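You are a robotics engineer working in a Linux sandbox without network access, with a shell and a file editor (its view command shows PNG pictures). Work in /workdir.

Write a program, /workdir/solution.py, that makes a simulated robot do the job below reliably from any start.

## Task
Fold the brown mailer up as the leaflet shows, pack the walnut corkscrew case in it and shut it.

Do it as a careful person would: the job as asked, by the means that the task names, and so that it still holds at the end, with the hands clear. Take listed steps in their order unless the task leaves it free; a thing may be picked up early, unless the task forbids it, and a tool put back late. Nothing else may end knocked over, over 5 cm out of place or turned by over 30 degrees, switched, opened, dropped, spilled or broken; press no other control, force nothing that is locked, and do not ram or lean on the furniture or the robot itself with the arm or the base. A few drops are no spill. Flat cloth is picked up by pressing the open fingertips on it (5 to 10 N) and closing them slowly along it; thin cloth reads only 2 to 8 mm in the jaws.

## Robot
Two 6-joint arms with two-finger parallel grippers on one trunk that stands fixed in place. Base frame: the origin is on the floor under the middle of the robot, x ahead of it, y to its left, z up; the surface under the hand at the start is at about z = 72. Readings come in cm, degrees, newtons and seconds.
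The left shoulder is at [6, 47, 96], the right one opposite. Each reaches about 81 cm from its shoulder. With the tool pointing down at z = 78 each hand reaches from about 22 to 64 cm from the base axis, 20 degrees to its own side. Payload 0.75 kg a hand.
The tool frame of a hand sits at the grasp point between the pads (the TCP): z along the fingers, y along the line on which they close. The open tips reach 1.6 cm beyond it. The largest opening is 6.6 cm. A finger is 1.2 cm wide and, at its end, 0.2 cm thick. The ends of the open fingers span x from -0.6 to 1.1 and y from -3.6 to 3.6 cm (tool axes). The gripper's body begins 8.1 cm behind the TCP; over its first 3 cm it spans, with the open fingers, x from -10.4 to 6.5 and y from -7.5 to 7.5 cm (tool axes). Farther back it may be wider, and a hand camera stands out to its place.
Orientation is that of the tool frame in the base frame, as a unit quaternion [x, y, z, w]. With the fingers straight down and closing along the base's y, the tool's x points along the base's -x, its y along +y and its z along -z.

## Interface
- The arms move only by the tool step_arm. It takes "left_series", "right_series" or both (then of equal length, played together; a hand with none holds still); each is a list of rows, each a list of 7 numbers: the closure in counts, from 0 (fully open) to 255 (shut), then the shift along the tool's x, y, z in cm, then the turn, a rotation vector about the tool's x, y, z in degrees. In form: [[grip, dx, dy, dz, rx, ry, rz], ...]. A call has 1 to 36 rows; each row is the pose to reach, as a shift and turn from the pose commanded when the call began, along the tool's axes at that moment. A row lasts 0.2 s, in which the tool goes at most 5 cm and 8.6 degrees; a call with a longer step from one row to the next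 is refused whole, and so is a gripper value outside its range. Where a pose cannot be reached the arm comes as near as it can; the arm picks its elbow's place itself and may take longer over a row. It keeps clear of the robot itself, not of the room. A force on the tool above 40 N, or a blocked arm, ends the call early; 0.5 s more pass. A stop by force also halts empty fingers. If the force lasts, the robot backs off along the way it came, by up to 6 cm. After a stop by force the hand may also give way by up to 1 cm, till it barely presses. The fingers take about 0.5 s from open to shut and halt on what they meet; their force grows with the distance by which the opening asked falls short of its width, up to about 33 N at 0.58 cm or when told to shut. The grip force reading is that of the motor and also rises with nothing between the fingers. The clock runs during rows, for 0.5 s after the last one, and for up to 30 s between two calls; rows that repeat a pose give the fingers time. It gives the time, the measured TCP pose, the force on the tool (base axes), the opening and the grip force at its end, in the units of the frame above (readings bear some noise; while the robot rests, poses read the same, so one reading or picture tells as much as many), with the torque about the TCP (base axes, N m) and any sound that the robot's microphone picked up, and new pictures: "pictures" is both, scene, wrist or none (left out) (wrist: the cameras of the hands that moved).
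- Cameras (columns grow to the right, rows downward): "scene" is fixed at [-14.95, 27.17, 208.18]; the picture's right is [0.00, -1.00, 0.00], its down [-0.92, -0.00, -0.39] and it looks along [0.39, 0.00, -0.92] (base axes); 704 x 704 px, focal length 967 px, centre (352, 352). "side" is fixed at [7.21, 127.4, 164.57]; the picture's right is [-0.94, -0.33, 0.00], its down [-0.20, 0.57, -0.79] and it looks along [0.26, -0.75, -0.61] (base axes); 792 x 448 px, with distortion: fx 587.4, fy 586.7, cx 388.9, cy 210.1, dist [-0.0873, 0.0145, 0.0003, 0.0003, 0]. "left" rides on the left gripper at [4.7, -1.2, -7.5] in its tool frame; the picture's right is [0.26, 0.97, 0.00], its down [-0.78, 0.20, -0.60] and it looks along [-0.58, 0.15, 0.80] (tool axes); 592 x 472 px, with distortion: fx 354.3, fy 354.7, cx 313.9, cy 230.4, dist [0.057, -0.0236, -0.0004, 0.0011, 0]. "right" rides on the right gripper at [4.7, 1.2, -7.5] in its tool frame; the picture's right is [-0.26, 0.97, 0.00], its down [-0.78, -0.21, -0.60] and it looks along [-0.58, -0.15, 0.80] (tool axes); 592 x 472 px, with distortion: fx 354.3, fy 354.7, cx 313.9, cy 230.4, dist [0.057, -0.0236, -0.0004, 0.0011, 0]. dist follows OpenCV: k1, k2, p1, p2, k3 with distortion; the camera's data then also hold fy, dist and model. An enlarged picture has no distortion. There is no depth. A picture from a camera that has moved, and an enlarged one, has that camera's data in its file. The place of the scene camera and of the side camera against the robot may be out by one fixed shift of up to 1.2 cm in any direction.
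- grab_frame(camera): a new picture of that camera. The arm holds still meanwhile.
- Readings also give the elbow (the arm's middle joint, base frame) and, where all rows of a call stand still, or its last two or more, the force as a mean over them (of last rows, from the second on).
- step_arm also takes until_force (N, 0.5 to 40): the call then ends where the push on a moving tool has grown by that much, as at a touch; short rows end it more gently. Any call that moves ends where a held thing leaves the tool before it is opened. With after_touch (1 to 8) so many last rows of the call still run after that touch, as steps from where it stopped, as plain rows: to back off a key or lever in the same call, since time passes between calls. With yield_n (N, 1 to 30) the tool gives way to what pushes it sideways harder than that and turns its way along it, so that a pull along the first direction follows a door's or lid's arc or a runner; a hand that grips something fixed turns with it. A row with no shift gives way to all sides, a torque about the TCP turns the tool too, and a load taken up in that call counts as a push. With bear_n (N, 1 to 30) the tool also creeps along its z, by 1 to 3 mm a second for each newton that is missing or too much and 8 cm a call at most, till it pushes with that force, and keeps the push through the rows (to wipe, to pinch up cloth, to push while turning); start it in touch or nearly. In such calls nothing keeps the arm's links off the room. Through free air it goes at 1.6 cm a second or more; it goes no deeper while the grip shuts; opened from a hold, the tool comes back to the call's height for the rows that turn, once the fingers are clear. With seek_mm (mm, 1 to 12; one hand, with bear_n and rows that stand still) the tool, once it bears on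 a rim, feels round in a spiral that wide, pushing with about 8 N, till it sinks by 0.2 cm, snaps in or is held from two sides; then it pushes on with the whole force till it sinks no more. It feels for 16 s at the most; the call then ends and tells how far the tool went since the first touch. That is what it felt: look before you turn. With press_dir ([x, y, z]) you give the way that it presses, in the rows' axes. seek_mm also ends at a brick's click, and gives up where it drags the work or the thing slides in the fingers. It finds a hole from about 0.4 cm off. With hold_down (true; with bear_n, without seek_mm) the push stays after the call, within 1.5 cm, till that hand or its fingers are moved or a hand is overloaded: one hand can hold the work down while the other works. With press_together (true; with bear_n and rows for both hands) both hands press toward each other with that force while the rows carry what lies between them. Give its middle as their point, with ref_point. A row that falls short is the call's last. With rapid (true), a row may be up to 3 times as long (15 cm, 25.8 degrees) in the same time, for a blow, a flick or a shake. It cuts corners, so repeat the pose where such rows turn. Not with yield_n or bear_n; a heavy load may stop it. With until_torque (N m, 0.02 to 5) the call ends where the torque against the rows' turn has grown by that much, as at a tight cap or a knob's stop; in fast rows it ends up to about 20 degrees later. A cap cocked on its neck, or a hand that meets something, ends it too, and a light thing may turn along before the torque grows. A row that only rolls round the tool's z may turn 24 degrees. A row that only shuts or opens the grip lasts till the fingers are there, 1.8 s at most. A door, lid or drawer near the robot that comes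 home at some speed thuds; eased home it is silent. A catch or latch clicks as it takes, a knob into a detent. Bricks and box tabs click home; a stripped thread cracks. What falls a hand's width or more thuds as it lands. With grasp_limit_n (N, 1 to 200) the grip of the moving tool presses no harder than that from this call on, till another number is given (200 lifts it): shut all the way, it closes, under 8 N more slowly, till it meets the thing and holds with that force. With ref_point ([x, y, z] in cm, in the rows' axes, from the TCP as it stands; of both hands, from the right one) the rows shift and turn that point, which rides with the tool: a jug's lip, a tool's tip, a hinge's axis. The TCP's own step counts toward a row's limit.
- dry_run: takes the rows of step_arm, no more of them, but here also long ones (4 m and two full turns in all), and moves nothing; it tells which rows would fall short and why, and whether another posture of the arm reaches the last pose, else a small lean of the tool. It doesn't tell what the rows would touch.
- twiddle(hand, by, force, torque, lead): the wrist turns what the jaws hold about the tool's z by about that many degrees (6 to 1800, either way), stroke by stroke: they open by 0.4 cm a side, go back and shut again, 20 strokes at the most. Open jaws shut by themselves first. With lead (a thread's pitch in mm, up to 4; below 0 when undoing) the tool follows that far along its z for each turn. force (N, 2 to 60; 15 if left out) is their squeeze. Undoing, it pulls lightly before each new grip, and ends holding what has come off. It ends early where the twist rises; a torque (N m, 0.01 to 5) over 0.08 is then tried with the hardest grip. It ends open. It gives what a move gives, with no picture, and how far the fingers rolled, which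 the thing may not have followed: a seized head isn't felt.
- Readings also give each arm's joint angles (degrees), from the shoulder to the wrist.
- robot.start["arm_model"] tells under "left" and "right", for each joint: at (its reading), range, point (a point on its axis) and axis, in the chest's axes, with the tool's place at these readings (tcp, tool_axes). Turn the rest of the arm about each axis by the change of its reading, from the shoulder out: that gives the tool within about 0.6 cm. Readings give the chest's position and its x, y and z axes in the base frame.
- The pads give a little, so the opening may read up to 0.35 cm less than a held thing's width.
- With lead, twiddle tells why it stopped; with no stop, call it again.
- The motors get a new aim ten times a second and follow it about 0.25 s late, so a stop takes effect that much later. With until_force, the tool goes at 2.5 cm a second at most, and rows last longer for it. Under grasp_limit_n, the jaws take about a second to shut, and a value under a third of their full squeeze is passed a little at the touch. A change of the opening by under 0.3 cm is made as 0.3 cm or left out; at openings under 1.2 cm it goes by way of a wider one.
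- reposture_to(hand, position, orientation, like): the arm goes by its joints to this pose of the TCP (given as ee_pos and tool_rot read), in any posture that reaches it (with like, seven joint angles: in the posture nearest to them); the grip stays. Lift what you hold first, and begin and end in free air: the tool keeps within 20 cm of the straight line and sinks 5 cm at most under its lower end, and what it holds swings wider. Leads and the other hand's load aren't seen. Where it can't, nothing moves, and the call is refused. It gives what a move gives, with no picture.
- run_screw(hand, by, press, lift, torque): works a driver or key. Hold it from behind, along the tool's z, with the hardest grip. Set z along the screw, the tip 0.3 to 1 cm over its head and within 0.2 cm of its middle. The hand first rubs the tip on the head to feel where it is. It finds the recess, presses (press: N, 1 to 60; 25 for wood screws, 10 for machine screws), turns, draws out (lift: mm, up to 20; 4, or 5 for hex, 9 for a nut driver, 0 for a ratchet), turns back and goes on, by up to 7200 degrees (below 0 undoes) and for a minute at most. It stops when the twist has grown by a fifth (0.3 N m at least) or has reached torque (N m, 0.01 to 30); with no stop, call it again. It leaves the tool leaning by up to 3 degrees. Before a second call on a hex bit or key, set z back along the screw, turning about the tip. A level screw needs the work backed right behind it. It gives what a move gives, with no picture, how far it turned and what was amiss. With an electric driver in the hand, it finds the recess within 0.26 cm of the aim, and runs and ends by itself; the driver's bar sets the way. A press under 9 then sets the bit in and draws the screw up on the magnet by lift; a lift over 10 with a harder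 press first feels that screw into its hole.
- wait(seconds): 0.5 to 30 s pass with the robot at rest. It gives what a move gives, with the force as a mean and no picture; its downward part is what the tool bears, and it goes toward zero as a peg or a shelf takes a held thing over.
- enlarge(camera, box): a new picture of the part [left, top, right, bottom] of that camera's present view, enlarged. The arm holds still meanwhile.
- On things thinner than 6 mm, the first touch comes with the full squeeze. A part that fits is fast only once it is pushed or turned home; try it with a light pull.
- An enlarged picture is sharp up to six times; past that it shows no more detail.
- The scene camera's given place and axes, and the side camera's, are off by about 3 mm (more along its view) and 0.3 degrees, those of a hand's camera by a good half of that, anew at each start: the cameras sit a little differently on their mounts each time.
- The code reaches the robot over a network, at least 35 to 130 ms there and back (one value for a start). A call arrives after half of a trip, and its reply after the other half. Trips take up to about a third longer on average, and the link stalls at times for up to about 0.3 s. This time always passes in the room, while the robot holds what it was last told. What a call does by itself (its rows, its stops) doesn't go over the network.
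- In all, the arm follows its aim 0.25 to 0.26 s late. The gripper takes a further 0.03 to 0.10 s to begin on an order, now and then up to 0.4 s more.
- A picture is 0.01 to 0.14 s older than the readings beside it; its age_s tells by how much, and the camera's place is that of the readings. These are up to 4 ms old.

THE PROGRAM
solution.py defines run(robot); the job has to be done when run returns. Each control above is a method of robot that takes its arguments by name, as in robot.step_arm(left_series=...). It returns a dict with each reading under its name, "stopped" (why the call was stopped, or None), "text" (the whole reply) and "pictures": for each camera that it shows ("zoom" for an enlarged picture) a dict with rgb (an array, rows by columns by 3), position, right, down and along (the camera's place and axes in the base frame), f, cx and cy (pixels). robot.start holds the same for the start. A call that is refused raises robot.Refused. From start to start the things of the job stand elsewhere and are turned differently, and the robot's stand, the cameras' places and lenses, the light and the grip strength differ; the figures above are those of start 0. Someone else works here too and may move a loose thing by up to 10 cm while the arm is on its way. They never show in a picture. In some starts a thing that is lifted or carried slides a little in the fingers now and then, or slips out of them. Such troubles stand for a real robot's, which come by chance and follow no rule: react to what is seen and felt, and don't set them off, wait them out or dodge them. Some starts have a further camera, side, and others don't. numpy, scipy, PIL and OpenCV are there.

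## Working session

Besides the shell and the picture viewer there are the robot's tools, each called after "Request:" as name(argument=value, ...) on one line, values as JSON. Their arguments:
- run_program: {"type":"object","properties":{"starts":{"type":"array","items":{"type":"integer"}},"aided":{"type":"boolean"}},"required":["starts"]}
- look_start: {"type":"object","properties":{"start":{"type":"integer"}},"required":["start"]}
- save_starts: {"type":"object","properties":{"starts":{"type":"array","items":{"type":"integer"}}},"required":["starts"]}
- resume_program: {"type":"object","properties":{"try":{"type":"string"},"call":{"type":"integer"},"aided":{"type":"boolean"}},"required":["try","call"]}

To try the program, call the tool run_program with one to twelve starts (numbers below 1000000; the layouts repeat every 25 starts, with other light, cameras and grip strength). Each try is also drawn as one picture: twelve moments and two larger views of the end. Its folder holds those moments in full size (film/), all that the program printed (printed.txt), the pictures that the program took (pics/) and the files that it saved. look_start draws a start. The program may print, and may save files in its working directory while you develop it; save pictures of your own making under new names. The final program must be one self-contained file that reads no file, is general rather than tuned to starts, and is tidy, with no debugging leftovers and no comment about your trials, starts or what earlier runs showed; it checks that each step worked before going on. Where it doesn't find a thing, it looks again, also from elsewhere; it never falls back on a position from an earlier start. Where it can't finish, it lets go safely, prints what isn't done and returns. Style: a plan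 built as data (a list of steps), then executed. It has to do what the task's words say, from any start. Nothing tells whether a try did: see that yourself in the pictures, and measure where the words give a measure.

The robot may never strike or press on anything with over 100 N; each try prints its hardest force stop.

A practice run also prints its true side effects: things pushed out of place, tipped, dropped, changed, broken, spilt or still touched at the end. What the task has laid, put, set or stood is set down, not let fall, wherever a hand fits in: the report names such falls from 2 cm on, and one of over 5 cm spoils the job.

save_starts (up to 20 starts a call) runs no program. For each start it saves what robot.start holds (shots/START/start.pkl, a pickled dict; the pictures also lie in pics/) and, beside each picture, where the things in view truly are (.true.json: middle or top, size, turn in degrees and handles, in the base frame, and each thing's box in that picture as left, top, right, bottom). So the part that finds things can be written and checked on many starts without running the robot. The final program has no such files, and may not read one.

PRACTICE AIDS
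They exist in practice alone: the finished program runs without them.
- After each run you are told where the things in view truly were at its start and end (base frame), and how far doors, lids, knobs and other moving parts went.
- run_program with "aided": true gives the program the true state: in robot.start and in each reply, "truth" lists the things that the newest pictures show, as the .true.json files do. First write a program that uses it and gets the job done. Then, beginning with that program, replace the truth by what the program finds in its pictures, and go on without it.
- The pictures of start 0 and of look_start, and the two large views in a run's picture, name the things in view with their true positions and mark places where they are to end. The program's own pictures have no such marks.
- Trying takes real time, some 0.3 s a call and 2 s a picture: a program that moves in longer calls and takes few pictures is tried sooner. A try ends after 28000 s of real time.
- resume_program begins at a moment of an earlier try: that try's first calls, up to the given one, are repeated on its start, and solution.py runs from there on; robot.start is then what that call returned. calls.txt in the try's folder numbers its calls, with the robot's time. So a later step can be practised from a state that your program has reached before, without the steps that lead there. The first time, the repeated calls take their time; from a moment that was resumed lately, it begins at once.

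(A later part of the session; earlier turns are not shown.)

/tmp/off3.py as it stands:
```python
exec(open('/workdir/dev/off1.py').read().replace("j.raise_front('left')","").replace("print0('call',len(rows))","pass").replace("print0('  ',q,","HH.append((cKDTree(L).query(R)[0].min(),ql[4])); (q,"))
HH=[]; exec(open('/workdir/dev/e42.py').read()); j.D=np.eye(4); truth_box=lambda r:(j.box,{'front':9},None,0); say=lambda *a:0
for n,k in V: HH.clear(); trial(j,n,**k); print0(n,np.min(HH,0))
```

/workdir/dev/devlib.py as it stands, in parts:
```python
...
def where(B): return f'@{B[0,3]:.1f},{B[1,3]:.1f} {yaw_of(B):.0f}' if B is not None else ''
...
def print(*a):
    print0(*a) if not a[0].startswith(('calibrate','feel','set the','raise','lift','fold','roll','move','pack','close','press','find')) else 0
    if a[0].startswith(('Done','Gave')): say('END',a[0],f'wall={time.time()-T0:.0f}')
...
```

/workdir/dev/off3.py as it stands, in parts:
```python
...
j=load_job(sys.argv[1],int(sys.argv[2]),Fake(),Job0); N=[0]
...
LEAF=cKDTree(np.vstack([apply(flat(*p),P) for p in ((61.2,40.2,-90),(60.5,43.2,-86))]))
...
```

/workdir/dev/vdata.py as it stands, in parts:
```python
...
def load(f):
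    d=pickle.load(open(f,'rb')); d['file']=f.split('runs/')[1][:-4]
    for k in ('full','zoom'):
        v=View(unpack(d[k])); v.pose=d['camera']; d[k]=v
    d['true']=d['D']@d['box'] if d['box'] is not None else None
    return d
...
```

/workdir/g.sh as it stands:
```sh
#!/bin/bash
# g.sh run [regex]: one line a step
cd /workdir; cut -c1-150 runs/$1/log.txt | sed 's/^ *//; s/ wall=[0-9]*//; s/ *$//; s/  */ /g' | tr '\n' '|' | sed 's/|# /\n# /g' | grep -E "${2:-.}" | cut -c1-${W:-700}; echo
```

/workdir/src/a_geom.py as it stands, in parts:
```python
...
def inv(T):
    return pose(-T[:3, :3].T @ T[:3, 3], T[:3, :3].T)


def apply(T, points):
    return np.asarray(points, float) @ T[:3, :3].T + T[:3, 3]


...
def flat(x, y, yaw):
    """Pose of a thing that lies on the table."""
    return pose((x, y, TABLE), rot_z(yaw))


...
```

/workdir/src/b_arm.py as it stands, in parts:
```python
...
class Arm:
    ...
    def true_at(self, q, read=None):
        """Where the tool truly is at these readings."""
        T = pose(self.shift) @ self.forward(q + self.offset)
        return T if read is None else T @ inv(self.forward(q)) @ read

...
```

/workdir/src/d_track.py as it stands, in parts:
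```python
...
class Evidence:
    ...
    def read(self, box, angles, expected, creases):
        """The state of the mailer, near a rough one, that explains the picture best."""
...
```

```bash
cd /workdir && cat dev/off3.py dev/all.py dev/alw.py dev/devlib.py; cat dev/fake2.py
```

```text
"""offline: clearance to the worst leaflets. usage: off3.py RUN CALL code"""
import sys,pickle,glob,types,os
os.chdir('/tmp')
exec(''.join(open(f).read() for f in sorted(glob.glob('/workdir/src/[a-y]_*.py')))+open('/workdir/dev/devlib.py').read())
class Fake:
    Refused=ZeroDivisionError; start=pickle.load(open('/workdir/shots/13/start.pkl','rb'))
j=load_job(sys.argv[1],int(sys.argv[2]),Fake(),Job0); N=[0]
P=np.array([(x,-9.65+.553*z+d,z) for x in np.arange(-21,21.1,.5) for z in np.arange(0,26.6,.5) for d in ((0,) if x<20.9 else np.arange(0,19.3-.728*z,.5))])
LEAF=cKDTree(np.vstack([apply(flat(*p),P) for p in ((61.2,40.2,-90),(60.5,43.2,-86))]))
def play(rig,paths,gaps=None,free=False,**o):
    N[0]+=1; h='left'; a=rig.arms[h]
    rows=rig.rows(paths,gaps if isinstance(gaps,dict) else dict.fromkeys(paths,gaps))
    if h in paths:
        H=hand_points(a.opening); D=np.array([LEAF.query(apply(a.true_at(q),H))[0] for q in paths[h]]); k,i=np.unravel_index(D.argmin(),D.shape); T=a.true_at(paths[h][k])
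        W['leaf']=min(W.get('leaf',99),D.min()); W['q5']=min(W.get('q5',99),min(q[4] for q in paths[h]) if not free else 99); W['elbow']=min(W.get('elbow',199),min(q[2]-a.bounds()[0][2] for q in paths[h]))
        if D.min()<float(os.environ.get('D',0)): print0('call',N[0],'free' if free else '',f'row {k+1}/{len(D)} d={D.min():.1f} last={D[-1].min():.1f}','tool pt',H[i].round(),'world',apply(T,H[i]).round(),'tip',apply(T,TIP).round())
    for h in paths:
        a=rig.arms[h]; a.commanded=rows[-1][h][0]; a.q=a.goal.copy(); a.read=a.forward(a.q); a.gap=max(a.opening,.2)
Rig.play=play; j.dwell=lambda s:0; j.check_hooked=lambda *a:0
W={}; reach0=Arm.reach
def reach(a,T):
    q=reach0(a,T); W['miss'+a.hand[0]]=max(W.get('miss'+a.hand[0],0),apart(a.true_at(q),T)[1]); return q
Arm.reach=reach
for c in sys.argv[3:]:
    N[0]=0; W.clear()
    try: exec(c); j.park()
    except Failed as e: print0(e); j.holder=None
    print0('>>',c,' '.join(f'{k}={v:.1f}' for k,v in W.items()))
Logged.always=True
import pickle, time, os
np.set_printoptions(precision=2, suppress=True, linewidth=200)
def say(*a):
    open('log.txt','a').write(' '.join(str(x) for x in a)+'\n')
TNAMES={'front wall':'front','back wall':'back','lid':'lid','tuck flap':'tuck'}
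for h in HANDS:
    for a,b in (('front ear','front ear'),('back ear','back ear'),('outer wall','outer'),('wall top','top'),('inner wall','inner'),('lid wing','wing')): TNAMES[f'{h} {a}']=f'{h} {b}'
SHORT={n:(''.join(w[0] for w in n.split()) if ' ' in n else {'front':'F','back':'B'}.get(n,n)) for n in TNAMES.values()}
def truth_box(reply):
    T={t['name']:t for t in reply.get('truth') or []}
    ang={TNAMES[k[13:]]:t['now'] for k,t in T.items() if k[13:] in TNAMES}
    case=[(t['centre'],t['yaw'],t.get('tilt')) for k,t in T.items() if 'walnut' in k]
    m=T.get('brown mailer'); return (flat(*m['centre'][:2],m['yaw']) if m else None),ang,(case[0] if case else None),(m or {}).get('tilt')
def show(ang,old={}): return ' '.join(f'{SHORT[k]}={v:.0f}' for k,v in sorted(ang.items()) if k in SHORT and abs(v-old.get(k,0))>2.5)
def where(B): return f'@{B[0,3]:.1f},{B[1,3]:.1f} {yaw_of(B):.0f}' if B is not None else ''
def wsnap(rig,h,name,off,half=70):
    sg=-SIDE[h]
    right=np.array([.26*sg,.97,0]); down=np.array([-.78,.2*sg,-.6]); along=np.array([-.58,.15*sg,.8]); d=np.array(off)-[4.7,-1.2*sg,-7.5]
    u=354*(d@right)/(d@along)+314; v=354*(d@down)/(d@along)+230
    u=np.clip(u,half*1.25,592-half*1.25); v=np.clip(v,half,472-half)
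    r=rig.robot.enlarge(camera=h,box=[int(u-half*1.25),int(v-half),int(u+half*1.25),int(v+half)])
    cv2.imwrite(f'{name}_w.png',r['pictures']['zoom']['rgb'][:,:,::-1]); return r
class Counted:
    """counts the calls and remembers the last pictures' replies"""
    def __init__(s,robot,n=0): s.robot=robot; s.start=robot.start; s.Refused=robot.Refused; s.n=n; s.last={}; s._h=[]
    def __getattr__(s,name):
        def call(**k):
            s.n+=1; r=getattr(s.robot,name)(**k); s.last[name]=r; s.hist=getattr(s,'_h',[])
            if name in('grab_frame','enlarge'): s.last[name,k['camera']]=r
            s.hist.append(truth_box(r)[1]); del s.hist[:-30]
            odd=[l for l in r.get('text','').split('\n') if l.strip() and not l.startswith(('time:','left_','right_','chest ','left joints','right joints','truth','stops so far'))]
            if odd and name not in('grab_frame','enlarge') and 'pictures' not in k: say('      TXT',' | '.join(odd)[:220])
            return r
        return call
def packpic(p): return {**{k:v for k,v in p.items() if k!='rgb'},'png':cv2.imencode('.png',np.asarray(p['rgb']))[1]}
class Logged(Job):
    """the real job; the truth, where there is one, is only written to the log"""
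    D=np.eye(4); n=0; tseen={}; pics={}; marks=True; forces=False; step=''; said={}
    def __init__(self,robot): Job0.__init__(self,Counted(robot)); self.scene0=robot.start['pictures']['scene']
    def go(self,hands,way,*a,**k): self.aimed=way[-1] if isinstance(way,list) else way; return Job0.go(self,hands,way,*a,**k)
    def stroke(self,hand,way,*a,**k): self.aimed=way[-1][0]; return Job0.stroke(self,hand,way,*a,**k)
    def note(self,tag,hands=('right',),y=0):
        out=[]; f=lambda v:'('+' '.join(f'{x:.1f}' for x in v)+')'
        for hand in hands:
            a=self.rig.arms[hand]; T=inv(self.box)@a.true(); G=inv(self.box)@(self.world(hand,self.aimed) if hasattr(self,'aimed') and tag not in('off','rubbed','tilted','dragged','took','set','pulled') else a.true_at(a.goal))
            if tag!='off': out.append(f"{hand[0].upper()}{f(apply(T,TIP)-apply(G,TIP))} g{a.gap:.1f} "+(f"{(self.box[:3,:3].T@a.force).round().astype(int)}" if self.forces else f"F{np.linalg.norm(a.force):.0f}"))
        H=self.holder
        if H and H[0] not in hands:
            a=self.rig.arms[H[0]]; out.append(f"H{f(self.box[:3,:3].T@(apply(a.true(),TIP)-apply(H[1],TIP)))}"+(f"{(self.box[:3,:3].T@a.force).round().astype(int)}" if self.forces else f"F{np.linalg.norm(a.force):.0f}"))
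        B,ang,case,tilt=truth_box(self.rig.reply)
        say('   ',tag,*out,show(ang,self.tseen),where(B),f't{tilt}' if tilt else '')
        if tag in self.pics: self.n+=1; wsnap(self.rig,hands[0],f'{self.n:02d}{tag}',self.pics[tag],45)
    def begin(self,name):
        self.step=name; self.rig.take(self.rig.robot.wait(seconds=0.5)) if self.marks else 0
        say(f"# {name}  t={self.rig.reply['time']:.0f} call={self.rig.robot.n} wall={time.time()-T0:.0f}")
        if self.marks:
            d={k:v for k,v in self.__dict__.items() if k not in('rig','eyes')}
            pickle.dump((d,{h:a.__dict__ for h,a in self.rig.arms.items()},self.rig.clicks,{'camera':self.eyes.camera},self.scene0),open(f's{self.rig.robot.n}.pkl','wb'))
    def recover(self):
        import traceback; say('   FAIL',traceback.format_exc().strip().split('\n')[-1][:200]); Job0.recover(self)
    always=False
    def doubts(self,angles,creases): self.first=dict(angles); return Job0.doubts(self,angles,creases) or (creases[::-1] if self.always else [])
    def check_case(self,within):
        case=self.case; E=self.eyes.from_hand('right',case[:3,3]); spots=np.mgrid[-5:5.1:0.25,-5:5.1:0.25,2.8:3].reshape(3,-1).T; uv=E.view.project(apply(case,spots))
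        red=spots[E.view.inside(uv)&(E.view.at(E.tone,uv)>RED),:2]; say('    band',len(red)/16,red.mean(0) if len(red) else '')
        pickle.dump((packpic(self.rig.robot.last['grab_frame']['pictures']['right']),E.view.pose,case),open(f'wrist{self.rig.robot.n:03d}.pkl','wb'))
        Job0.check_case(self,within)
    def observe(self,creases):
        R=self.rig.robot; before=(self.box,dict(self.angles),self.case); seen=dict(self.seen); t=time.time(); err=None
        for h in HANDS: R.last.pop(('enlarge',h),0)
        self.first=None; grab=self.eyes.grab; poses={}
        def grabbed(camera='scene'): v=grab(camera); poses[camera]=v.pose; return v
        self.eyes.grab=grabbed
        try: Job0.observe(self,creases)
        except Failed as e: err=e
        del self.eyes.grab
        full=R.last['grab_frame','scene']; zoom=R.last.get(('enlarge','scene'),full)
        side={h:(packpic(R.last['grab_frame',h]['pictures'][h]),packpic(R.last['enlarge',h]['pictures']['zoom']),poses[h]) for h in HANDS if ('enlarge',h) in R.last}
        B,ang,case,tilt=truth_box(full); B2,ang2,case2,_=truth_box(zoom); ang={**truth_box(self.rig.reply)[1],**ang2,**ang}; B=B if B is not None else B2; case=case or case2
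        self.tseen={**self.tseen,**ang}
        if B is not None and max(self.angles.values())<5 and self.box is not None: self.D=pose(self.box[:3,3]-B[:3,3])
        pickle.dump(dict(step=self.step,creases=creases,before=before,seen=seen,after=(self.box,dict(self.angles),self.case),full=packpic(full['pictures']['scene']),zoom=packpic(list(zoom['pictures'].values())[0]),
                         box=B,D=self.D,angles=self.tseen,shown=list(ang),case=case,tilt=tilt,camera=self.eyes.camera,edge=self.edge,side=side,first=self.first),open(f'look{R.n:03d}.pkl','wb'))
        if err: say('    => LOOK FAILED',err); raise err
        off=''
        if B is not None:
            E=inv(self.D@B)@self.box; e=np.r_[E[:2,3],yaw_of(E)]
            off=' '.join(f'{SHORT[k]}!{v:.0f}' for k,v in ang.items() if abs(v-self.angles[k])>7)+(f' POSE!{e}' if np.any(np.abs(e)>(.3,.3,1.5)) else '')
            if case and self.case is not None and np.linalg.norm((self.D@flat(*case[0][:2],0)-self.case)[:2,3])>.5: off+=f' CASE!{case}'
        if side and show(self.first,self.angles) and max(abs(v-self.angles[k]) for k,v in self.first.items())>7: off+=' (scene: '+show(self.first,self.angles)+')'
        say('    =>',show(self.angles,seen),where(self.box),off,'packed' if self.packed and before[2] is None and 'case' in self.step else '',
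            'case'+where(self.case) if self.case is not None and (before[2] is None or apart(before[2],self.case)[0]>.5) else '',f'tilt{tilt}' if tilt else '')
Job0,Job,make_plan0=Job,Logged,make_plan
def make_plan(job):
    def wrapped(step):
        def act(): job.begin(step.name); step.act()
        return step._replace(act=act)
    return [wrapped(s) for s in make_plan0(job)]
T0=time.time(); run0=run; print0=print
def print(*a):
    print0(*a) if not a[0].startswith(('calibrate','feel','set the','raise','lift','fold','roll','move','pack','close','press','find')) else 0
    if a[0].startswith(('Done','Gave')): say('END',a[0],f'wall={time.time()-T0:.0f}')
def load_job(run,call,robot,cls=Logged):
    d,arms,clicks,e,scene=pickle.load(open(f'/workdir/runs/{run}/s{call}.pkl','rb'))
    for h,v in list(arms.items()): arms[h]=Arm.__new__(Arm); arms[h].__dict__.update(v)
    j=cls.__new__(cls); j.__dict__.update(d); j.rig=Rig.__new__(Rig); R=Counted(robot,call); j.rig.__dict__.update(robot=R,arms=arms,clicks=clicks,reply=robot.start)
    j.eyes=Eyes.__new__(Eyes); j.eyes.__dict__.update(e,rig=j.rig,robot=R,sights={h:[] for h in HANDS}); return j
def finish(j):
    left=execute(j,make_plan(j)); say('LEFT',left and left.name,f"t={j.rig.reply['time']:.0f} wall={time.time()-T0:.0f}"); j.recover() if j.holder else 0
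"""offline kinematic run of the whole plan: python3 dev/fake2.py [starts] ; env J=jitter, V=1 verbose"""
import sys,pickle,numpy as np,os,json,time
sys.path.insert(0,'/workdir'); os.chdir('/tmp')
import types,glob
S=types.ModuleType('S'); exec(compile(''.join(open(f).read() for f in sorted(glob.glob('/workdir/src/[a-y]_*.py'))),'/tmp/sol.py','exec'),S.__dict__); globals().update({k:v for k,v in S.__dict__.items() if k[:2]!='__'})
S.print=lambda name:J[0].begin(name) if name[0]!=' ' else print(name)
EDGE=json.load(open('/workdir/dev/edges.json'))
JIT=float(os.environ.get('J',0)); V=os.environ.get('V')
class Fake:
    Refused=ZeroDivisionError
    def __getattr__(s,n): return lambda **k: dict(time=0,text='click',stopped=None,pictures={},truth=[])
LEAF=cKDTree([(51.7+.45*z+d,y,72+z) for y in np.arange(18.5,62,.7) for z in np.arange(0,26.5,.7) for d in ((0,) if y>19 else np.arange(0,19-.7*z,.7))])
W0=dict(leaf=99,hh=99,plat=99,q5=99,dq=0,body=99,free=99,case=99); W=dict(W0); J=[]; CL=[0]
def least(k,v):
    W[k]=min(W[k],v)
def play(rig,paths,gaps=None,free=False,**o):
    rig.clicks+=1; n=max(len(p) for p in paths.values()); gaps=gaps if isinstance(gaps,dict) else dict.fromkeys(paths,gaps); j=J[0]; CL[0]+=n*.2+.7*np.ceil(n/36)
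    card=cKDTree(apply(j.box,card_points(j.angles))); CS=j.case if j.case is not None else flat(0,0,0); case=cKDTree(apply(CS,CASE_POINTS))
    for i in range(n):
        for h,p in paths.items():
            a=rig.arms[h]; q=p[min(i,len(p)-1)]; W['dq']=max(W['dq'],np.abs(q-a.goal).max()); a.goal=a.q=q; a.read=a.forward(q)
            if gaps.get(h) is not None:
                a.gap=a.opening=float(np.clip(np.broadcast_to(gaps[h],n)[i],0,6.6))
                if a.gap==0 and (apart(a.read,CS)[0]<3 and 'pull' not in TAG or 'loosen' in TAG[0]): a.gap=4.65
                elif a.gap==0: a.gap=.2
            P=apply(a.read,hand_points(a.gap)); least('q5',q[4]); least('leaf',LEAF.query(P)[0].min())
            least('plat',np.hypot(np.maximum(P[:,0]-14,0),np.maximum(P[:,2]-87,0)).min())
            if not len(a.load): least('case',case.query(apply(a.read,GRIPPER))[0].min())
            if free: least('free',card.query(apply(a.read,np.vstack([GRIPPER,a.load])))[0].min())
        L,R=[apply(a.read,hand_points(a.gap)) for a in rig.arms.values()]; least('hh',cKDTree(L).query(R)[0].min())
    return True
S.Rig.play=play
def take(s,r): s.clicks+=1; return r
S.Rig.take=take
S.Job.check_hooked=lambda *a:0
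TAG=['']
LIM=dict(leaf=3,hh=2.5,plat=3.5,q5=12,body=1,free=1,case=1.5)
def flush():
    bad=[f'{k}={W[k]:.1f}' for k in LIM if W[k]<LIM[k]]+([f"dq={W['dq']:.0f}"] if W['dq']>16 else [])
    if 'wing' in TAG[0]: bad=[b for b in bad if b[:2]!='hh']
    if 'pack' in TAG[0]: bad=[b for b in bad if b[:4]!='free']
    if bad or V: print('   ',f'{CL[0]:.0f}s',TAG[0],*bad)
    W.update(W0)
class FJ(Job):
    def begin(s,name): flush(); TAG[:]=[name]
    def survey(s,h):
        for T in survey_poses(s.rig.arms[h],s.box): s.rig.swing({h:T})
        s.surveyed[h]=s.box
    def pull_case(s,*a): TAG.append('pull'); print('    pull'); Job.pull_case(s,*a)
    def set_case(s,T): Job.set_case(s,T)
    def check_case(s,w): pass
    def dwell(s,t): CL[0]+=t
    def feel(s,h): z=s.rig.arms[h].shift[2]; Job.feel(s,h); s.rig.arms[h].shift[2]=z
    def nudge_back(s,h): Job.nudge_back(s,h); s.angles['back']=87
    def fold_ear(s,h,w): Job.fold_ear(s,h,w); s.angles['back']=82
    def roll_side(s,h): s.rig.clicks=-9; Job.roll_side(s,h); s.angles['back']=s.angles['front']=90
    def recover(s):
        import traceback; traceback.print_exc(limit=-4); raise SystemExit
    def look(s,*c):
        if s.case is None: s.packed=True
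        if JIT and not s.holder and s.stands_at(PL[0]):
            pass
            while True:
                s.box=PL[0]@pose(np.r_[rng.uniform(-1.8,1.8,2),0]*JIT,rot_z(rng.uniform(-5,5)*JIT))
                if s.stands_at(PL[0]): break
    def bring(s,g):
        Job.bring(s,g); PL[0]=g
for st in map(int,sys.argv[1:]):
    rng=np.random.default_rng(st); f=Fake(); f.start=pickle.load(open(f'/workdir/shots/{st%25}/start.pkl','rb'))
    T=json.load(open(f'/workdir/shots/{st%25}/pics/000_scene.true.json')); T={t['name']:t for t in (T if isinstance(T,list) else T['things'])}
    j=FJ(f); J[:]=[j]; g=lambda n:flat(*T[n]['centre'][:2],T[n]['yaw']); j.box=g('brown mailer'); j.case=g('walnut corkscrew case'); j.edge=EDGE[st%25]; PL=[j.box]
    if st>=25:
        for _ in range(99):
            c=pose(np.r_[rng.uniform(-7,7,2),0])@g('walnut corkscrew case')@pose(R=rot_z(rng.uniform(0,180)))
            if c[1,3]>j.edge+4 and j.room(cKDTree(apply(j.box,card_points({}))[:,:2]),c)>1: j.case=c; break
    print('start',st,j.case[:2,3].round(),round(yaw_of(j.case)),j.edge); t=time.time(); CL[0]=0; TAG[:]=['park']
    j.rig.swing({h:parked(h) for h in HANDS})
    try: left=execute(j,make_plan(j)); flush(); print('    left',left and left.name,f'{CL[0]:.0f}s cpu {time.time()-t:.0f}')
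    except SystemExit: print('    FAILED',TAG)
```

```bash
cd /workdir && cat src/e_eyes.py; cat src/d_see.py
```

```text
# ---------------------------------------------------------------- looking and calibrating

class Eyes:
    """Finds things with the scene camera and calibrates the arms against the flat blank."""

    def __init__(self, rig):
        self.rig, self.robot = rig, rig.robot
        self.camera = View(rig.robot.start["pictures"]["scene"]).pose       # corrected once the blank is measured
        self.sights = {h: [] for h in HANDS}

    def grab(self, camera="scene"):
        view = View(self.robot.grab_frame(camera=camera)["pictures"][camera])
        arm = self.rig.arms.get(camera)
        view.pose = arm.true() @ inv(arm.read) @ view.pose @ nudge(arm.mount) if arm else self.camera
        return view

    def zoom(self, full, points, camera="scene"):
        """An enlarged picture of the part of a view that holds these points."""
        uv = full.project(points)
        middle, half = (uv.max(0) + uv.min(0)) / 2, (uv.max(0) - uv.min(0)).max() / 2 + 16
        half = min(max(half, full.size.min() / 12), full.size.min() / 2)
        middle = np.clip(middle, half, full.size - half)
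        box = [int(v) for v in (*(middle - half), *(middle + half))]
        view = View(self.robot.enlarge(camera=camera, box=box)["pictures"]["zoom"])
        view.pose = full.pose
        return view

    def find_blank(self, full, first):
        """Pose of the flat blank; the first time, its size tells how far off the camera truly is."""
        rough, match = search_blank(full)
        if match < 0.5:
            raise Failed("the flat mailer is not in sight")
        view = self.zoom(full, apply(rough, np.c_[OUTLINE, np.zeros(len(OUTLINE))]))

        def placed(x):
            return rough @ pose((x[0], x[1], 0), rot_z(x[2]))

        def camera(x):
            return pose(x[3] * view.pose[:3, 2]) @ view.pose if first else view.pose

        fit = fit_outline(view, lambda x: inv(placed(x)) @ camera(x), np.array([2, 2, 5, 1.0]), (20, 8, 4, 2))
        if fit is None:
            raise Failed("the mailer's outline is not clear")
        self.camera = full.pose = camera(fit[0])
        return placed(fit[0])

    def find_mailer(self, full, box, guesses, creases):
        """The evidence, and the pose and angles of the mailer by it; of the guesses at its angles the first is the likeliest."""
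        wide = Evidence(full, box[:3, 3])
        starts = [(wide.search(box, angles), angles) for angles in guesses]
        starts += [(box, angles) for B, angles in starts if np.any(np.array(apart(B, box)) > (0.5, 2))]
        points = np.vstack([apply(B, card_points(angles)) for B, angles in starts])
        close = Evidence(self.zoom(full, points), box[:3, 3], wide.table)
        state = max((close.read(*start, guesses[0], creases) for start in starts), key=lambda state: close.merit(*state, guesses[0]))
        if not close.shows_mailer(*state):
            raise Failed("the mailer is not in sight as it should be")
        return close, *state

    def confirm(self, hand, scene, box, guesses, creases):
        """Look at the mailer from a hand as well; gives the pose and angles that explain both views best."""
        def fitted(view, angles):
            return view.refine(box, angles, [], (0.8, 0.5, 0.3, 0.15))

        full = self.grab(hand)
        points = np.vstack([apply(box, card_points(angles)) for angles in guesses])
        beside = Evidence(self.zoom(full, points, hand), box[:3, 3], tone_round(full, box[:3, 3]))
        readings = guesses[1:] + [beside.read(box, angles, guesses[0], creases)[1] for angles in guesses]
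        return fitted(scene, max(readings, key=lambda angles: sum(view.merit(*fitted(view, angles), guesses[0]) for view in (scene, beside))))

    def from_hand(self, hand, near):
        """What a hand's camera shows round a place."""
        return Evidence(self.grab(hand), near)

    def sight(self, hand, blank):
        """Take a picture of the blank from the hand and add it to the arm's calibration."""
        arm = self.rig.arms[hand]
        view = View(self.robot.grab_frame(camera=hand)["pictures"][hand])
        mount = inv(arm.read) @ view.pose
        guess = inv(blank) @ arm.true() @ mount @ nudge(arm.mount)
        if len(self.sights[hand]) < 2:
            guess = self.line_up(view, guess)
        fit = fit_outline(view, lambda x: guess @ nudge(x), np.array([1, 1, 1, 3, 3, 3.0]), (30, 15, 7, 3, 2))
        if fit is None or len(fit[1][0]) < 60:
            return False
        points, uv, across = fit[1]
        self.sights[hand].append((view, arm.q, arm.read, mount, apply(blank, points), uv, across))
        self.calibrate(hand)
        return True

    @staticmethod
    def line_up(view, camera):
        """Turn a badly known camera till the blank's outline lies between board and table."""
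        points, normals = BLANK_EDGE[0][:-14:3], BLANK_EDGE[1][:-14:3]
        tone = view.warm - table_tone(view.warm[::4, ::4], view.light[::4, ::4])
        score = ((tone > BROWN) * 1.0 - (tone < 0.1)) * (view.light > 0.45 * np.percentile(view.light, 80))

        def match(C):
            inner, outer = view.project(points - 0.6 * normals, C), view.project(points + 0.6 * normals, C)
            seen = view.inside(inner) & view.inside(outer)
            return (view.at(score, inner[seen]) - view.at(score, outer[seen])).sum()

        steps = np.arange(-9, 9.1, 1.5)
        return max((camera @ pose(R=rot([a, b, c])) for a in steps for b in steps for c in (-5, -2.5, 0, 2.5, 5)), key=match)

    def calibrate(self, hand):
        arm = self.rig.arms[hand]
        spread = np.array([1, 1, 1, 3, 3, 3, 1, 1, 0.6, 0.15, 0.15, 0.15, 0.2, 0.2, 0.2])

        def misfit(x):
            arm.offset, arm.shift, arm.mount = x[:6], x[6:9], x[9:15]
            out = [x[:15] / spread, x[15:] / np.tile([0.04, 0.04, 0.04, 0.12, 0.12, 0.12], len(self.sights[hand]))]
            for own, (view, q, read, mount, points, uv, across) in zip(x[15:].reshape(-1, 6), self.sights[hand]):
                camera = arm.true_at(q, read) @ mount @ nudge(arm.mount) @ nudge(own)
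                out.append(((view.project(points, camera) - uv) * across).sum(1) / 1.5)
            return np.concatenate(out)

        start = np.r_[arm.offset, arm.shift, arm.mount, np.zeros(6 * len(self.sights[hand]))]
        fit = least_squares(misfit, start, max_nfev=8)
        misfit(fit.x)


def survey_poses(arm, blank):
    """Poses from which the hand's camera sees the blank, with the wrist turned various ways."""
    middle = apply(blank, [0, 4, 0])
    ray = middle - arm.shoulder
    heading = degrees(atan2(ray[1], ray[0]))
    poses = []
    for back, height, lean, roll in ((12, 21, 0, 0), (8, 16, 10, 55), (7, 12, 25, 0), (8, 16, 10, -55), (6, 19, -12, 0)):
        R = aim(heading, lean, roll)
        for nearer in range(0, 24, 3):
            T = pose(middle + back * unit(R[:, 0] * [1, 1, 0]) - nearer * unit(ray * [1, 1, 0]) + [0, 0, height], R)
            T[0, 3] = max(T[0, 3], 25)
            if arm.solve(pose(2 * unit(ray)) @ T) is not None:
                poses.append(T)
                break
    return poses


def parked(hand, ahead=0):
    """Where a hand waits, out of the scene camera's way."""
    return pose((29 + ahead, -SIDE[hand] * (33 + ahead / 4), TABLE + 32 + ahead / 4), aim(SIDE[hand] * (31 - ahead), 0))


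def vantage(hand, box):
    """Pose from which a hand's camera sees the mailer from the side, between the open fingers."""
    place = parked(hand)[:3, 3]
    return pose(place, aim(degrees(atan2(box[1, 3] - place[1], box[0, 3] - place[0])) + 8 * SIDE[hand], 8))


# ---------------------------------------------------------------- pictures

BROWN, RED = 0.19, 0.58     # by how much the board, and the band round the case, are warmer in tone than the table, at least


class View:
    """A picture with its camera."""

    def __init__(self, picture):
        self.rgb = np.asarray(picture["rgb"])
        self.f = np.array([picture["f"], picture.get("fy", picture["f"])])
        self.centre = np.array([picture["cx"], picture["cy"]]) - 0.5
        self.dist = picture.get("dist")
        axes = np.stack([picture["right"], picture["down"], picture["along"]], 1)
        self.pose = pose(picture["position"], Rotation.from_matrix(axes).as_matrix())
        self.size = np.array(self.rgb.shape[1::-1])
        image = cv2.GaussianBlur(self.rgb.astype(np.float32), (0, 0), 0.8)
        self.light = image.mean(2)
        self.warm = np.log((image[..., 0] + 6) / (image[..., 1] + 6))
        self.green = -self.warm / 2 + np.log((image[..., 1] + 6) / (image[..., 2] + 6)) / 2

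    def project(self, points, camera=None):
        c = apply(inv(self.pose if camera is None else camera), points)
        depth = np.maximum(c[..., 2], 0.3 * np.linalg.norm(c, axis=-1))
        x, y = c[..., 0] / depth, c[..., 1] / depth
        if self.dist is not None:
            k1, k2, p1, p2, k3 = self.dist
            r = np.minimum(x * x + y * y, 2.0)
            g = 1 + r * (k1 + r * (k2 + r * k3))
            x, y = x * g + 2 * p1 * x * y + p2 * (r + 2 * x * x), y * g + p1 * (r + 2 * y * y) + 2 * p2 * x * y
        return np.stack([x, y], -1) * self.f + self.centre

    def inside(self, uv, margin=3):
        return np.all((uv > margin) & (uv < self.size - margin), -1)

    @staticmethod
    def at(image, uv):
        return map_coordinates(image, [uv[..., 1], uv[..., 0]], order=1, mode="nearest")


HALF_OUTLINE = [
    (0, -8.88), (0.55, -9.0), (0.9, -9.35), (1.07, -9.95), (8.6, -9.95), (8.6, -9.78), (10.75, -9.65), (13.28, -8.2),
    (13.28, -5.87), (12.9, -5.48), (13.72, -5.33), (13.72, -4.93), (14.3, -4.9), (18.97, -4.62), (18.97, -1),
    (19.25, -0.8), (19.25, 0.8), (18.97, 1), (18.97, 4.62), (14.3, 4.9), (13.72, 4.93), (13.72, 5.33), (12.9, 5.48),
    (13.28, 5.87), (13.28, 8.2), (10.75, 9.65), (8.6, 9.78), (8.6, 9.95), (7.8, 10), (7.8, 10.2), (8.4, 10.35),
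    (9.2, 10.8), (10, 11.7), (10.8, 13), (11.63, 14.45), (11.63, 17.9), (7.8, 19.3), (7.8, 20), (7.27, 20),
    (7.27, 22.1), (7.1, 22.95), (6.68, 23.56), (6.05, 24), (5.2, 24.15), (0, 24.15)]
OUTLINE = np.array(HALF_OUTLINE + [(-x, y) for x, y in HALF_OUTLINE[-2:0:-1]])
SLOTS = [np.array([(x - 0.235, -1.08), (x - 0.235, 1.08), (x + 0.235, 1.08), (x + 0.235, -1.08)]) for x in (-8.2, 8.2)]


def edge_points(polygons, height, step=0.3):
    """Points along the longer edges of polygons, with their outward normals."""
    points, normals = [], []
    for corners in polygons:
        for a, b in zip(corners, np.roll(corners, -1, 0)):
            length = np.linalg.norm(b - a)
            n = int(length / step) if length > 0.7 else 0
            for k in range(n):
                points.append([*(a + (b - a) * (k + 0.5) / n), height])
                normals.append([(b - a)[1] / length, (a - b)[0] / length, 0])
    return np.array(points), np.array(normals)


BLANK_EDGE = edge_points([OUTLINE] + SLOTS, CARD)


def plan_view(view, height, scale):
    """Pixels of a grid of table places, with the grid's first corner."""
    corner = np.array([5.0, -45.0])
    x, y = np.meshgrid(np.arange(0, 80, 1 / scale), np.arange(0, 105, 1 / scale))
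    uv = view.project(np.stack([x + corner[0], y + corner[1], np.full_like(x, height)], -1))
    return uv, corner


def table_tone(warm, light):
    """The commonest tone among the greenest parts: that of the table."""
    tones = warm[light > 0.6 * np.median(light)]
    tones = tones[tones < np.percentile(tones, 10) + 0.08]
    return np.median(tones)


def tone_round(view, place):
    """The table's tone round a place."""
    uv = view.project(place + np.mgrid[-30:31, -30:31, :1].reshape(3, -1).T)
    uv = uv[view.inside(uv)]
    return table_tone(view.at(view.warm, uv), view.at(view.light, uv))


def find_table_edge(view):
    """The y at which the table ends on the right."""
    x, y = np.meshgrid(np.arange(30, 70, 0.5), np.arange(10, -40, -0.25))
    uv = view.project(np.stack([x, y, np.full_like(x, TABLE)], -1))
    warm, green = view.at(view.warm, uv), view.at(view.green, uv)
    alike = np.abs(warm - table_tone(warm[:80], view.at(view.light, uv[:80]))) < 0.06
    table = alike & (green > np.median(green[:80][alike[:80]]) - 0.05) & view.inside(uv)
    return y[np.argmax(np.cumsum(table.mean(1) - 0.15)), 0]


def search_blank(view):
    """Rough pose of the flat blank, and how well its outline matches."""
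    scale = 2
    uv, corner = plan_view(view, TABLE + CARD, scale)
    seen = view.inside(uv)
    warm, light = view.at(view.warm, uv), view.at(view.light, uv)
    tone = warm - table_tone(warm[seen], light[seen])
    score = ((tone > BROWN) & (tone < RED)).astype(np.float32) - (tone < 0.07) * (light > 0.7 * np.median(light[seen]))
    score = cv2.copyMakeBorder((score * seen).astype(np.float32), 60, 60, 60, 60, cv2.BORDER_CONSTANT)
    best = (-1, None)
    for yaw in range(0, 360, 3):
        inner = np.zeros((121, 121), np.uint8)
        cv2.fillPoly(inner, [np.int32((OUTLINE @ rot_z(yaw)[:2, :2].T * scale + 60) * 16)], 1, shift=4)
        ring = cv2.dilate(inner, np.ones((9, 9), np.uint8)) - inner
        shape = (inner / inner.sum() - ring / ring.sum()).astype(np.float32) / 2
        _, top, _, where = cv2.minMaxLoc(cv2.matchTemplate(score, shape, cv2.TM_CCORR))
        if top > best[0]:
            best = (top, flat(*(corner + np.array(where) / scale), yaw))
    return best[1], best[0]


def find_edges(view, camera, points, normals, reach):
    """Where the board truly ends near each model point: the points used, their pixels and the edges' normals."""
    uv = view.project(points, camera)
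    along = view.project(points + 0.02 * np.cross([0, 0, 1], normals), camera) - uv
    across = along[:, ::-1] * [1, -1] / (np.linalg.norm(along, axis=1)[:, None] + 1e-9)
    across *= np.sign(((view.project(points + 0.02 * normals, camera) - uv) * across).sum(1))[:, None]
    rays = points - camera[:3, 3]
    use = np.flatnonzero(view.inside(uv) & (rays @ camera[:3, 2] > 0.6 * np.linalg.norm(rays, axis=1)))
    if len(use) < 10:
        return use[:0], uv[:0], across[:0]
    steps = np.arange(-reach - 5, reach + 5.1, 0.5)
    line = uv[use, None] + steps[None, :, None] * across[use, None]
    warm, light = view.at(view.warm, line), view.at(view.light, line)
    red = np.maximum(warm - np.percentile(warm, 5) - 0.15, 0) * light
    fall = red[:, 8:-12] - red[:, 12:-8]
    fall = fall * (warm[:, :-20] - warm[:, 20:] > BROWN) * (light[:, 20:] > 0.45 * light[:, :-20])
    k = np.clip(fall.argmax(1), 1, fall.shape[1] - 2)
    a, b, c = (fall[np.arange(len(k)), k + i] for i in (-1, 0, 1))
    offset = steps[10:-10][k] + 0.6 + 0.25 * np.clip((a - c) / np.minimum(a - 2 * b + c, -1e-6), -1, 1)
    good = b > 0.06 * np.median(light[:, :-20])
    return use[good], (uv[use] + offset[:, None] * across[use])[good], across[use][good]


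def fit_outline(view, camera_of, spread, reaches):
    """Fit the parameters of a camera pose in the blank's frame to the blank's outline."""
    points, normals = BLANK_EDGE
    x, found = np.zeros(len(spread)), None
    for reach in reaches:
        use, uv, across = found = find_edges(view, camera_of(x), points, normals, reach)
        if len(use) < 25:
            return None

        def misfit(x):
            return np.r_[((view.project(points[use], camera_of(x)) - uv) * across).sum(1), x / spread]

        fit = least_squares(misfit, x, loss="cauchy", f_scale=max(0.7, reach / 5))
        x, close = fit.x, np.abs(fit.fun[:len(use)]) < 1.2
    return x, (points[found[0][close]], found[1][close], found[2][close])
```

```bash
cd /workdir && python3 - <<'E'
import numpy as np, json
L=np.load('dev/leaf.npy'); E=json.load(open('dev/edges.json'))
np.set_printoptions(precision=1,suppress=True,linewidth=200)
for r in L[:25]: print(r, E[int(r[0])%25])
E
W=420 ./g.sh 083_start72 'lid|back|left front ear'; diff src_bak_1030/f_job.py src/f_job.py | grep -n "45, 110"
```

```text
[  0.   72.7  51.4 -91.5  62.5  30.7] -17.75
[  1.   69.2  46.7 -89.   59.9  25.6] -22.75
[  2.   68.7  43.8 -92.7  58.1  23.3] -23.25
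[  3.   72.2  37.5 -87.4  63.5  16.1] -28.75
[  4.   63.9  42.4 -90.8  53.9  21.5] -28.0
[  5.   64.4  45.7 -92.1  54.   25. ] -23.0
[  6.   72.8  50.  -87.8  63.9  28.7] -13.0
[  7.   73.6  52.1 -88.2  64.6  30.8] -18.25
[  8.   72.7  39.1 -88.9  63.5  17.9] -29.0
[  9.   68.6  46.2 -88.5  59.5  25. ] -21.75
[ 10.   61.2  40.2 -90.1  51.5  19.2] -33.5
[ 11.   72.6  47.2 -92.8  62.   26.7] -19.0
[ 12.   63.1  42.6 -87.6  54.3  21.2] -28.0
[ 13.   65.9  47.2 -92.8  55.2  26.7] -23.5
[ 14.   69.3  42.5 -88.8  60.1  21.3] -28.5
[ 15.   72.2  52.3 -93.5  61.2  32. ] -12.25
[ 16.   66.5  48.8 -95.8  54.8  28.9] -22.75
[ 17.   71.7  58.7 -94.9  60.3  38.6] -13.5
[ 18.   70.5  42.8 -91.2  60.4  22. ] -28.0
[ 19.   71.8  47.8 -85.5  63.8  26.1] -18.25
[ 20.   66.   52.7 -90.2  56.3  31.8] -22.0
[ 21.   67.7  40.9 -86.8  59.2  19.4] -22.5
[ 22.   61.   43.7 -86.2  52.7  22.1] -26.5
[ 23.   71.9  41.1 -94.9  60.5  21. ] -28.25
[ 24.   66.3  42.7 -95.4  54.7  22.7] -23.0
# set the mailer square for the back wall t=224 call=144|gripped R(-0.3 -0.2 0.1) g0.2 F13 F=89 @38.9,4.7 -92|=> @35.2,4.5 -85
# lift the lid t=244 call=155|held R(-0.1 -0.2 -0.0) g6.6 F16 F=88 @35.7,4.8 -85|lifted L(-0.0 -0.0 0.2) g6.6 F27 H(-0.1 -0.2 -0.0)F20 B=6 F=88 lid=5 @35.7,4.8 -85|rolled L(-0.2 -0.0 0.2) g6.6 F20 H(-0.1 -0.2 -0.0)F20 B=8 F=88 lid=7 @35.7,4.8 -85|past L(-0.1 -0.1 0.1) g6.6 F18 H(-0.1 -0.2 -0.0)F16 B=28 F=88 lw=8 lid=13 @35.7,4.8 -84|up L(0.4 -0.1 0.3) g6.6 F16 H(-0.1 -0.2 -0.0)F19 B=76 F=88 lw=6 lid=10 @35.7,4.8 -84|
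# raise the back wall t=300 call=178|held R(0.2 -0.1 -0.1) g6.6 F20 B=38 F=88 @35.6,4.7 -85|upright L(-0.1 -0.1 -0.2) g0.0 F17 H(0.1 -0.1 -0.1)F22 B=113 F=88 lid=8 @35.5,4.7 -84|over L(0.7 -1.3 1.3) g0.0 F30 H(0.2 -0.0 -0.1)F23 B=142 F=86 lbe=-10 lid=21 rbe=-10 @35.6,4.7 -84|off H(0.1 -0.0 -0.1)F21 B=88 F=84 lbe=-13 lid=9 rbe=-13 @35.5,4.8 -84|=> B=88 lbe=-13 lid=10 rbe=-13 @34.9,4.4 -84 (scene: lid=48)
# fold in the left back ear t=378 call=213|gripped R(-0.2 -0.1 0.0) g0.2 F15 B=85 F=89 rbe=-13 @38.9,2.8 -89|TXT stopped in row 4 (left hand): the force on the tool passed its limit at 40 N (the readings are from after the stop); the commanded pose is n|FAIL <run_path>.Failed: stopped in row 4 (left hand): the force on the tool passed its limit at 40 N (the readings are from after the stop); the co|=> @38.4,2.5 -88
# fold in the left back ear t=413 call=232|gripped R(0.2 -0.3 -0.8) g0.2 F10 B=85 F=89 rbe=-13 @38.7,2.8 -88|TXT stopped in row 4 (left hand): the force on the tool passed its limit at 40 N (the readings are from after the stop); the commanded pose is n|FAIL <run_path>.Failed: stopped in row 4 (left hand): the force on the tool passed its limit at 40 N (the readings are from after the stop); the co|=> @38.2,2.5 -87
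# fold in the left back ear t=448 call=251|gripped R(-0.1 -0.2 -0.3) g0.2 F11 B=85 F=89 rbe=-13 @38.8,2.8 -87|TXT stopped in row 4 (left hand): the force on the tool passed its limit at 40 N (the readings are from after the stop); the commanded pose is n|FAIL <run_path>.Failed: stopped in row 4 (left hand): the force on the tool passed its limit at 40 N (the readings are from after the stop); the co|=> @38.2,2.5 -86
# fold in the left back ear t=484 call=270|gripped R(-0.1 -0.1 -0.2) g0.2 F15 B=84 F=89 rbe=-13 @38.9,2.8 -86|over L(-0.5 0.4 -0.3) g0.0 F11 H(0.0 -0.2 -0.2)F13 B=77 F=88 lbe=158 rbe=-13 @38.8,2.7 -86|off H(0.0 -0.1 -0.2)F16 B=77 F=88 lbe=95 rbe=-13 @38.8,2.7 -86|=> B=77 lbe=94 @38.3,2.4 -85
# fold in the left front ear t=563 call=304|gripped R(-0.1 0.2 0.1) g0.2 F14 B=77 F=88 rbe=-13 @39.5,2.9 -89|over L(0.2 -0.6 -0.0) g3.7 F10 H(-0.0 0.1 0.1)F14 B=77 F=88 lfe=172 rbe=-13 @39.5,2.9 -89|off H(0.0 0.1 0.1)F15 B=77 F=88 lfe=102 rbe=-13 @39.5,2.8 -89|=> lfe=101 @38.9,2.5 -89
# fold in the right back ear t=612 call=323|gripped L(0.1 -0.0 0.1) g0.2 F14 B=77 F=88 rbe=-13 @39.5,2.8 -89|over R(0.3 0.4 0.0) g0.0 F13 H(0.1 -0.0 0.1)F14 B=76 F=88 rbe=155 @39.5,2.9 -89|off H(0.1 -0.1 0.1)F17 B=76 F=88 rbe=93 @39.4,2.9 -89|=> rbe=94 @39.0,2.6 -88
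# set the back wall upright t=710 call=361|gripped L(0.1 0.2 0.1) g0.2 F14 B=76 F=88 rbe=93 rfe=97 @39.9,2.9 -89|nudged R(0.1 0.3 -0.2) g0.0 F18 H(0.1 0.2 0.1)F14 B=93 F=89 rbe=93 rfe=97 @39.9,2.9 -89 t2|off H(0.1 0.2 0.1)F16 B=88 F=88 rbe=93 rfe=97 @39.9,2.9 -89|=> B=89 @39.3,2.6 -88
# pack the case t=1025 call=501|band 22.9375 [-0.16 -0.35]|took R(0.1 0.2 -0.1) g4.7 F12 B=89 F=90 rbe=89 rfe=89 ri=97 ro=89 rt=82 @39.0,2.3 -88|above R(0.0 -0.2 -0.1) g4.7 F15 B=89 F=90 rfe=89 ri=97 ro=89 rt=82 @39.0,2.3 -88|in R(-0.3 0.3 0.5) g4.7 F15 B=89 F=90 lid=0 rbe=89 rfe=89 ri=97 ro=89 rt=82 @39.2,2.4 -88|down R(-0.0 0.1 0.1) g4.7 F14 B=88 F=89 lid=-7 rbe=89 rfe=89 ri=97 ro=89 rt=82 @39.1,2.3 -87|open R(-0.0
# set the mailer square for the lid t=1056 call=521|gripped R(-0.2 0.1 0.0) g0.2 F17 B=89 F=90 lid=-1 rbe=89 rfe=89 ri=97 ro=89 rt=82 @39.6,2.3 -85|=> @40.0,1.4 -90 li!96
# fold the right wing t=1081 call=536|gripped L(0.0 -0.3 -0.2) g0.2 F11 B=90 F=90 lid=-1 rbe=89 @40.5,1.7 -90|over R(-0.3 0.2 0.3) g0.0 F17 H(-0.0 -0.4 -0.2)F13 B=90 F=90 lid=-1 rbe=89 rfe=89 ri=97 ro=89 rw=172 @40.1,2.0 -93|off H(-0.0 -0.4 -0.2)F11 B=90 lid=-1 rbe=89 ro=89 rw=98 @40.2,2.0 -92|=> rw=97 @39.7,1.7 -92 li!96
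# fold the left wing t=1123 call=555|gripped R(0.0 -0.3 -0.3) g0.2 F15 B=90 F=90 lid=-1 rbe=89 rfe=89 ri=97 ro=89 @40.2,2.0 -92|over L(0.3 0.2 0.1) g0.0 F16 H(0.1 -0.5 -0.3)F19 B=90 F=90 lw=172 lid=-1 rbe=89 @39.8,1.8 -90|off H(0.1 -0.4 -0.3)F18 B=90 lw=98 lid=-2 rbe=89 ri=97 ro=89 @39.9,1.8 -90|=> lw=97 @39.5,1.5 -91 li!96
# fold the tuck flap t=1166 call=574|held L(-0.3 0.1 -0.1) g6.6 F19 B=90 F=90 lid=-2 ri=97 @39.9,1.8 -91|gripped R(-0.1 0.1 0.0) g0.2 F10 H(-0.4 0.1 -0.1)F19 B=90 F=90 lid=-3 rbe=89 @39.9,1.8 -91|over R(-0.2 -0.5 -0.0) g0.2 F23 H(-0.6 0.2 -0.3)F17 lid=18 rbe=89 ri=97 ro=89 rw=102 tuck=94 @40.6,1.8 -88|dwelt R(-0.2 -0.4 -0.0) g0.2 F15 H(-0.7 0.3 -0.3)F16 lid=18 rbe=89 ri=97 ro=89 rw=102 tuck=94 @40.7,1.9 -87|back R(-0
# close the lid t=1222 call=594|held L(-0.2 0.1 -0.1) g6.6 F20 B=90 F=90 lid=5 ri=97 @40.7,1.8 -87|at R(-0.1 -0.1 -0.1) g4.6 F6 H(-0.2 0.1 -0.1)F19 B=90 F=90 lid=4 ri=97 @40.7,1.8 -87|pushed R(0.2 0.2 -0.2) g3.9 F9 H(-0.3 0.1 -0.1)F19 B=91 F=90 lid=27 ri=97 tuck=115 @40.7,1.8 -87|TXT stopped in row 7 (right hand): the held thing left the tool; the commanded pose is now the measured one|pinched R(0.5 0.3 0.2) g2.9 F19

97:>             x, y = np.interp(a, [45, 110], [-0.5, 0.5]), np.interp(a, [114, 140], [22, 10.8])
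```

```bash
cd /workdir && python3 - <<'E'
s=open('dev/off3.py').read()
s=s.replace("def play(rig","""LP=[inv(flat(*p)) for p in ((61.2,40.2,-90),(60.5,43.2,-86))]
def sd(Q):
    d=LEAF.query(Q)[0]
    for I in LP:
        q=apply(I,Q); s=np.max([np.abs(q[:,0])-21,q[:,2]-26.5,(-9.65+.553*q[:,2]-q[:,1])/1.143,q[:,1]-9.65],0); d=np.where(s<0,np.minimum(d,s),d)
    return d
def at(x,y,yaw): j.box=flat(x,y,yaw)
def play(rig""")
s=s.replace("LEAF.query(apply(a.true_at(q),H))[0]","sd(apply(a.true_at(q),H))")
open('dev/off3.py','w').write(s)
E
grep "^#" runs/083_start72/log.txt | cut -c1-80
D=3 python3 dev/off3.py 083_start72 178 'at(35,4.5,-85);j.angles["back"]=38;j.raise_back("left")' 'at(34,1.5,-88);j.angles["back"]=38;j.raise_back("left")'
```

```text
# calibrate the left arm  t=4 call=4 wall=6
# calibrate the right arm  t=20 call=20 wall=34
# move the case out of the way of the front wall  t=38 call=36 wall=64
# set the mailer square for the front wall  t=55 call=50 wall=85
# set the mailer square for the front wall  t=77 call=60 wall=116
# calibrate the left arm at the place of work  t=96 call=70 wall=143
# calibrate the right arm at the place of work  t=113 call=86 wall=171
# feel the table with the left hand  t=130 call=102 wall=198
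# feel the table with the right hand  t=146 call=112 wall=220
# raise the front wall  t=162 call=122 wall=240
# set the mailer square for the back wall  t=224 call=144 wall=332
# lift the lid  t=244 call=155 wall=357
# raise the back wall  t=300 call=178 wall=437
# set the mailer square for the ears and side walls  t=351 call=198 wall=506
# fold in the left back ear  t=378 call=213 wall=541
# fold in the left back ear  t=413 call=232 wall=594
# fold in the left back ear  t=448 call=251 wall=658
# fold in the left back ear  t=484 call=270 wall=716
# set the mailer square for the ears and side walls  t=536 call=289 wall=807
# fold in the left front ear  t=563 call=304 wall=852
# fold in the right back ear  t=612 call=323 wall=941
# fold in the right front ear  t=660 call=342 wall=1024
# set the back wall upright  t=710 call=361 wall=1113
# set the mailer square for the ears and side walls  t=744 call=379 wall=1167
# raise the right outer wall  t=770 call=394 wall=1208
# roll in the right inner wall  t=827 call=417 wall=1304
# raise the left outer wall  t=882 call=440 wall=1392
# set the mailer square for the ears and side walls  t=940 call=463 wall=1501
# roll in the left inner wall  t=968 call=478 wall=1539
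# pack the case  t=1025 call=501 wall=1635
# set the mailer square for the lid  t=1056 call=521 wall=1672
# fold the right wing  t=1081 call=536 wall=1707
# fold the left wing  t=1123 call=555 wall=1772
# fold the tuck flap  t=1166 call=574 wall=1841
# close the lid  t=1222 call=594 wall=1922
call 4 free row 11/11 d=-2.6 last=-2.6 tool pt [ 4.  8. -9.] world [65. 22. 91.] tip [57. 12. 87.]
call 5 free row 1/4 d=-2.6 last=-0.2 tool pt [  4.   8. -11.] world [65. 22. 90.] tip [57. 10. 86.]
call 6  row 1/17 d=0.9 last=19.7 tool pt [  4.   4. -13.] world [60. 19. 88.] tip [55.  6. 82.]
>> at(35,4.5,-85);j.angles["back"]=38;j.raise_back("left") missr=0.0 missl=0.3 leaf=-2.6 q5=57.9 elbow=1.4
call 4 free row 12/12 d=0.1 last=0.1 tool pt [  4.   8. -11.] world [65. 19. 92.] tip [56.  7. 87.]
call 5 free row 1/4 d=1.3 last=2.4 tool pt [  4.   8. -11.] world [64. 18. 91.] tip [56.  6. 86.]
call 6  row 1/17 d=2.8 last=21.3 tool pt [  4.   4. -18.] world [59. 18. 91.] tip [54.  2. 82.]
>> at(34,1.5,-88);j.angles["back"]=38;j.raise_back("left") missr=0.0 missl=5.5 leaf=0.1 q5=60.4 elbow=0.0
```

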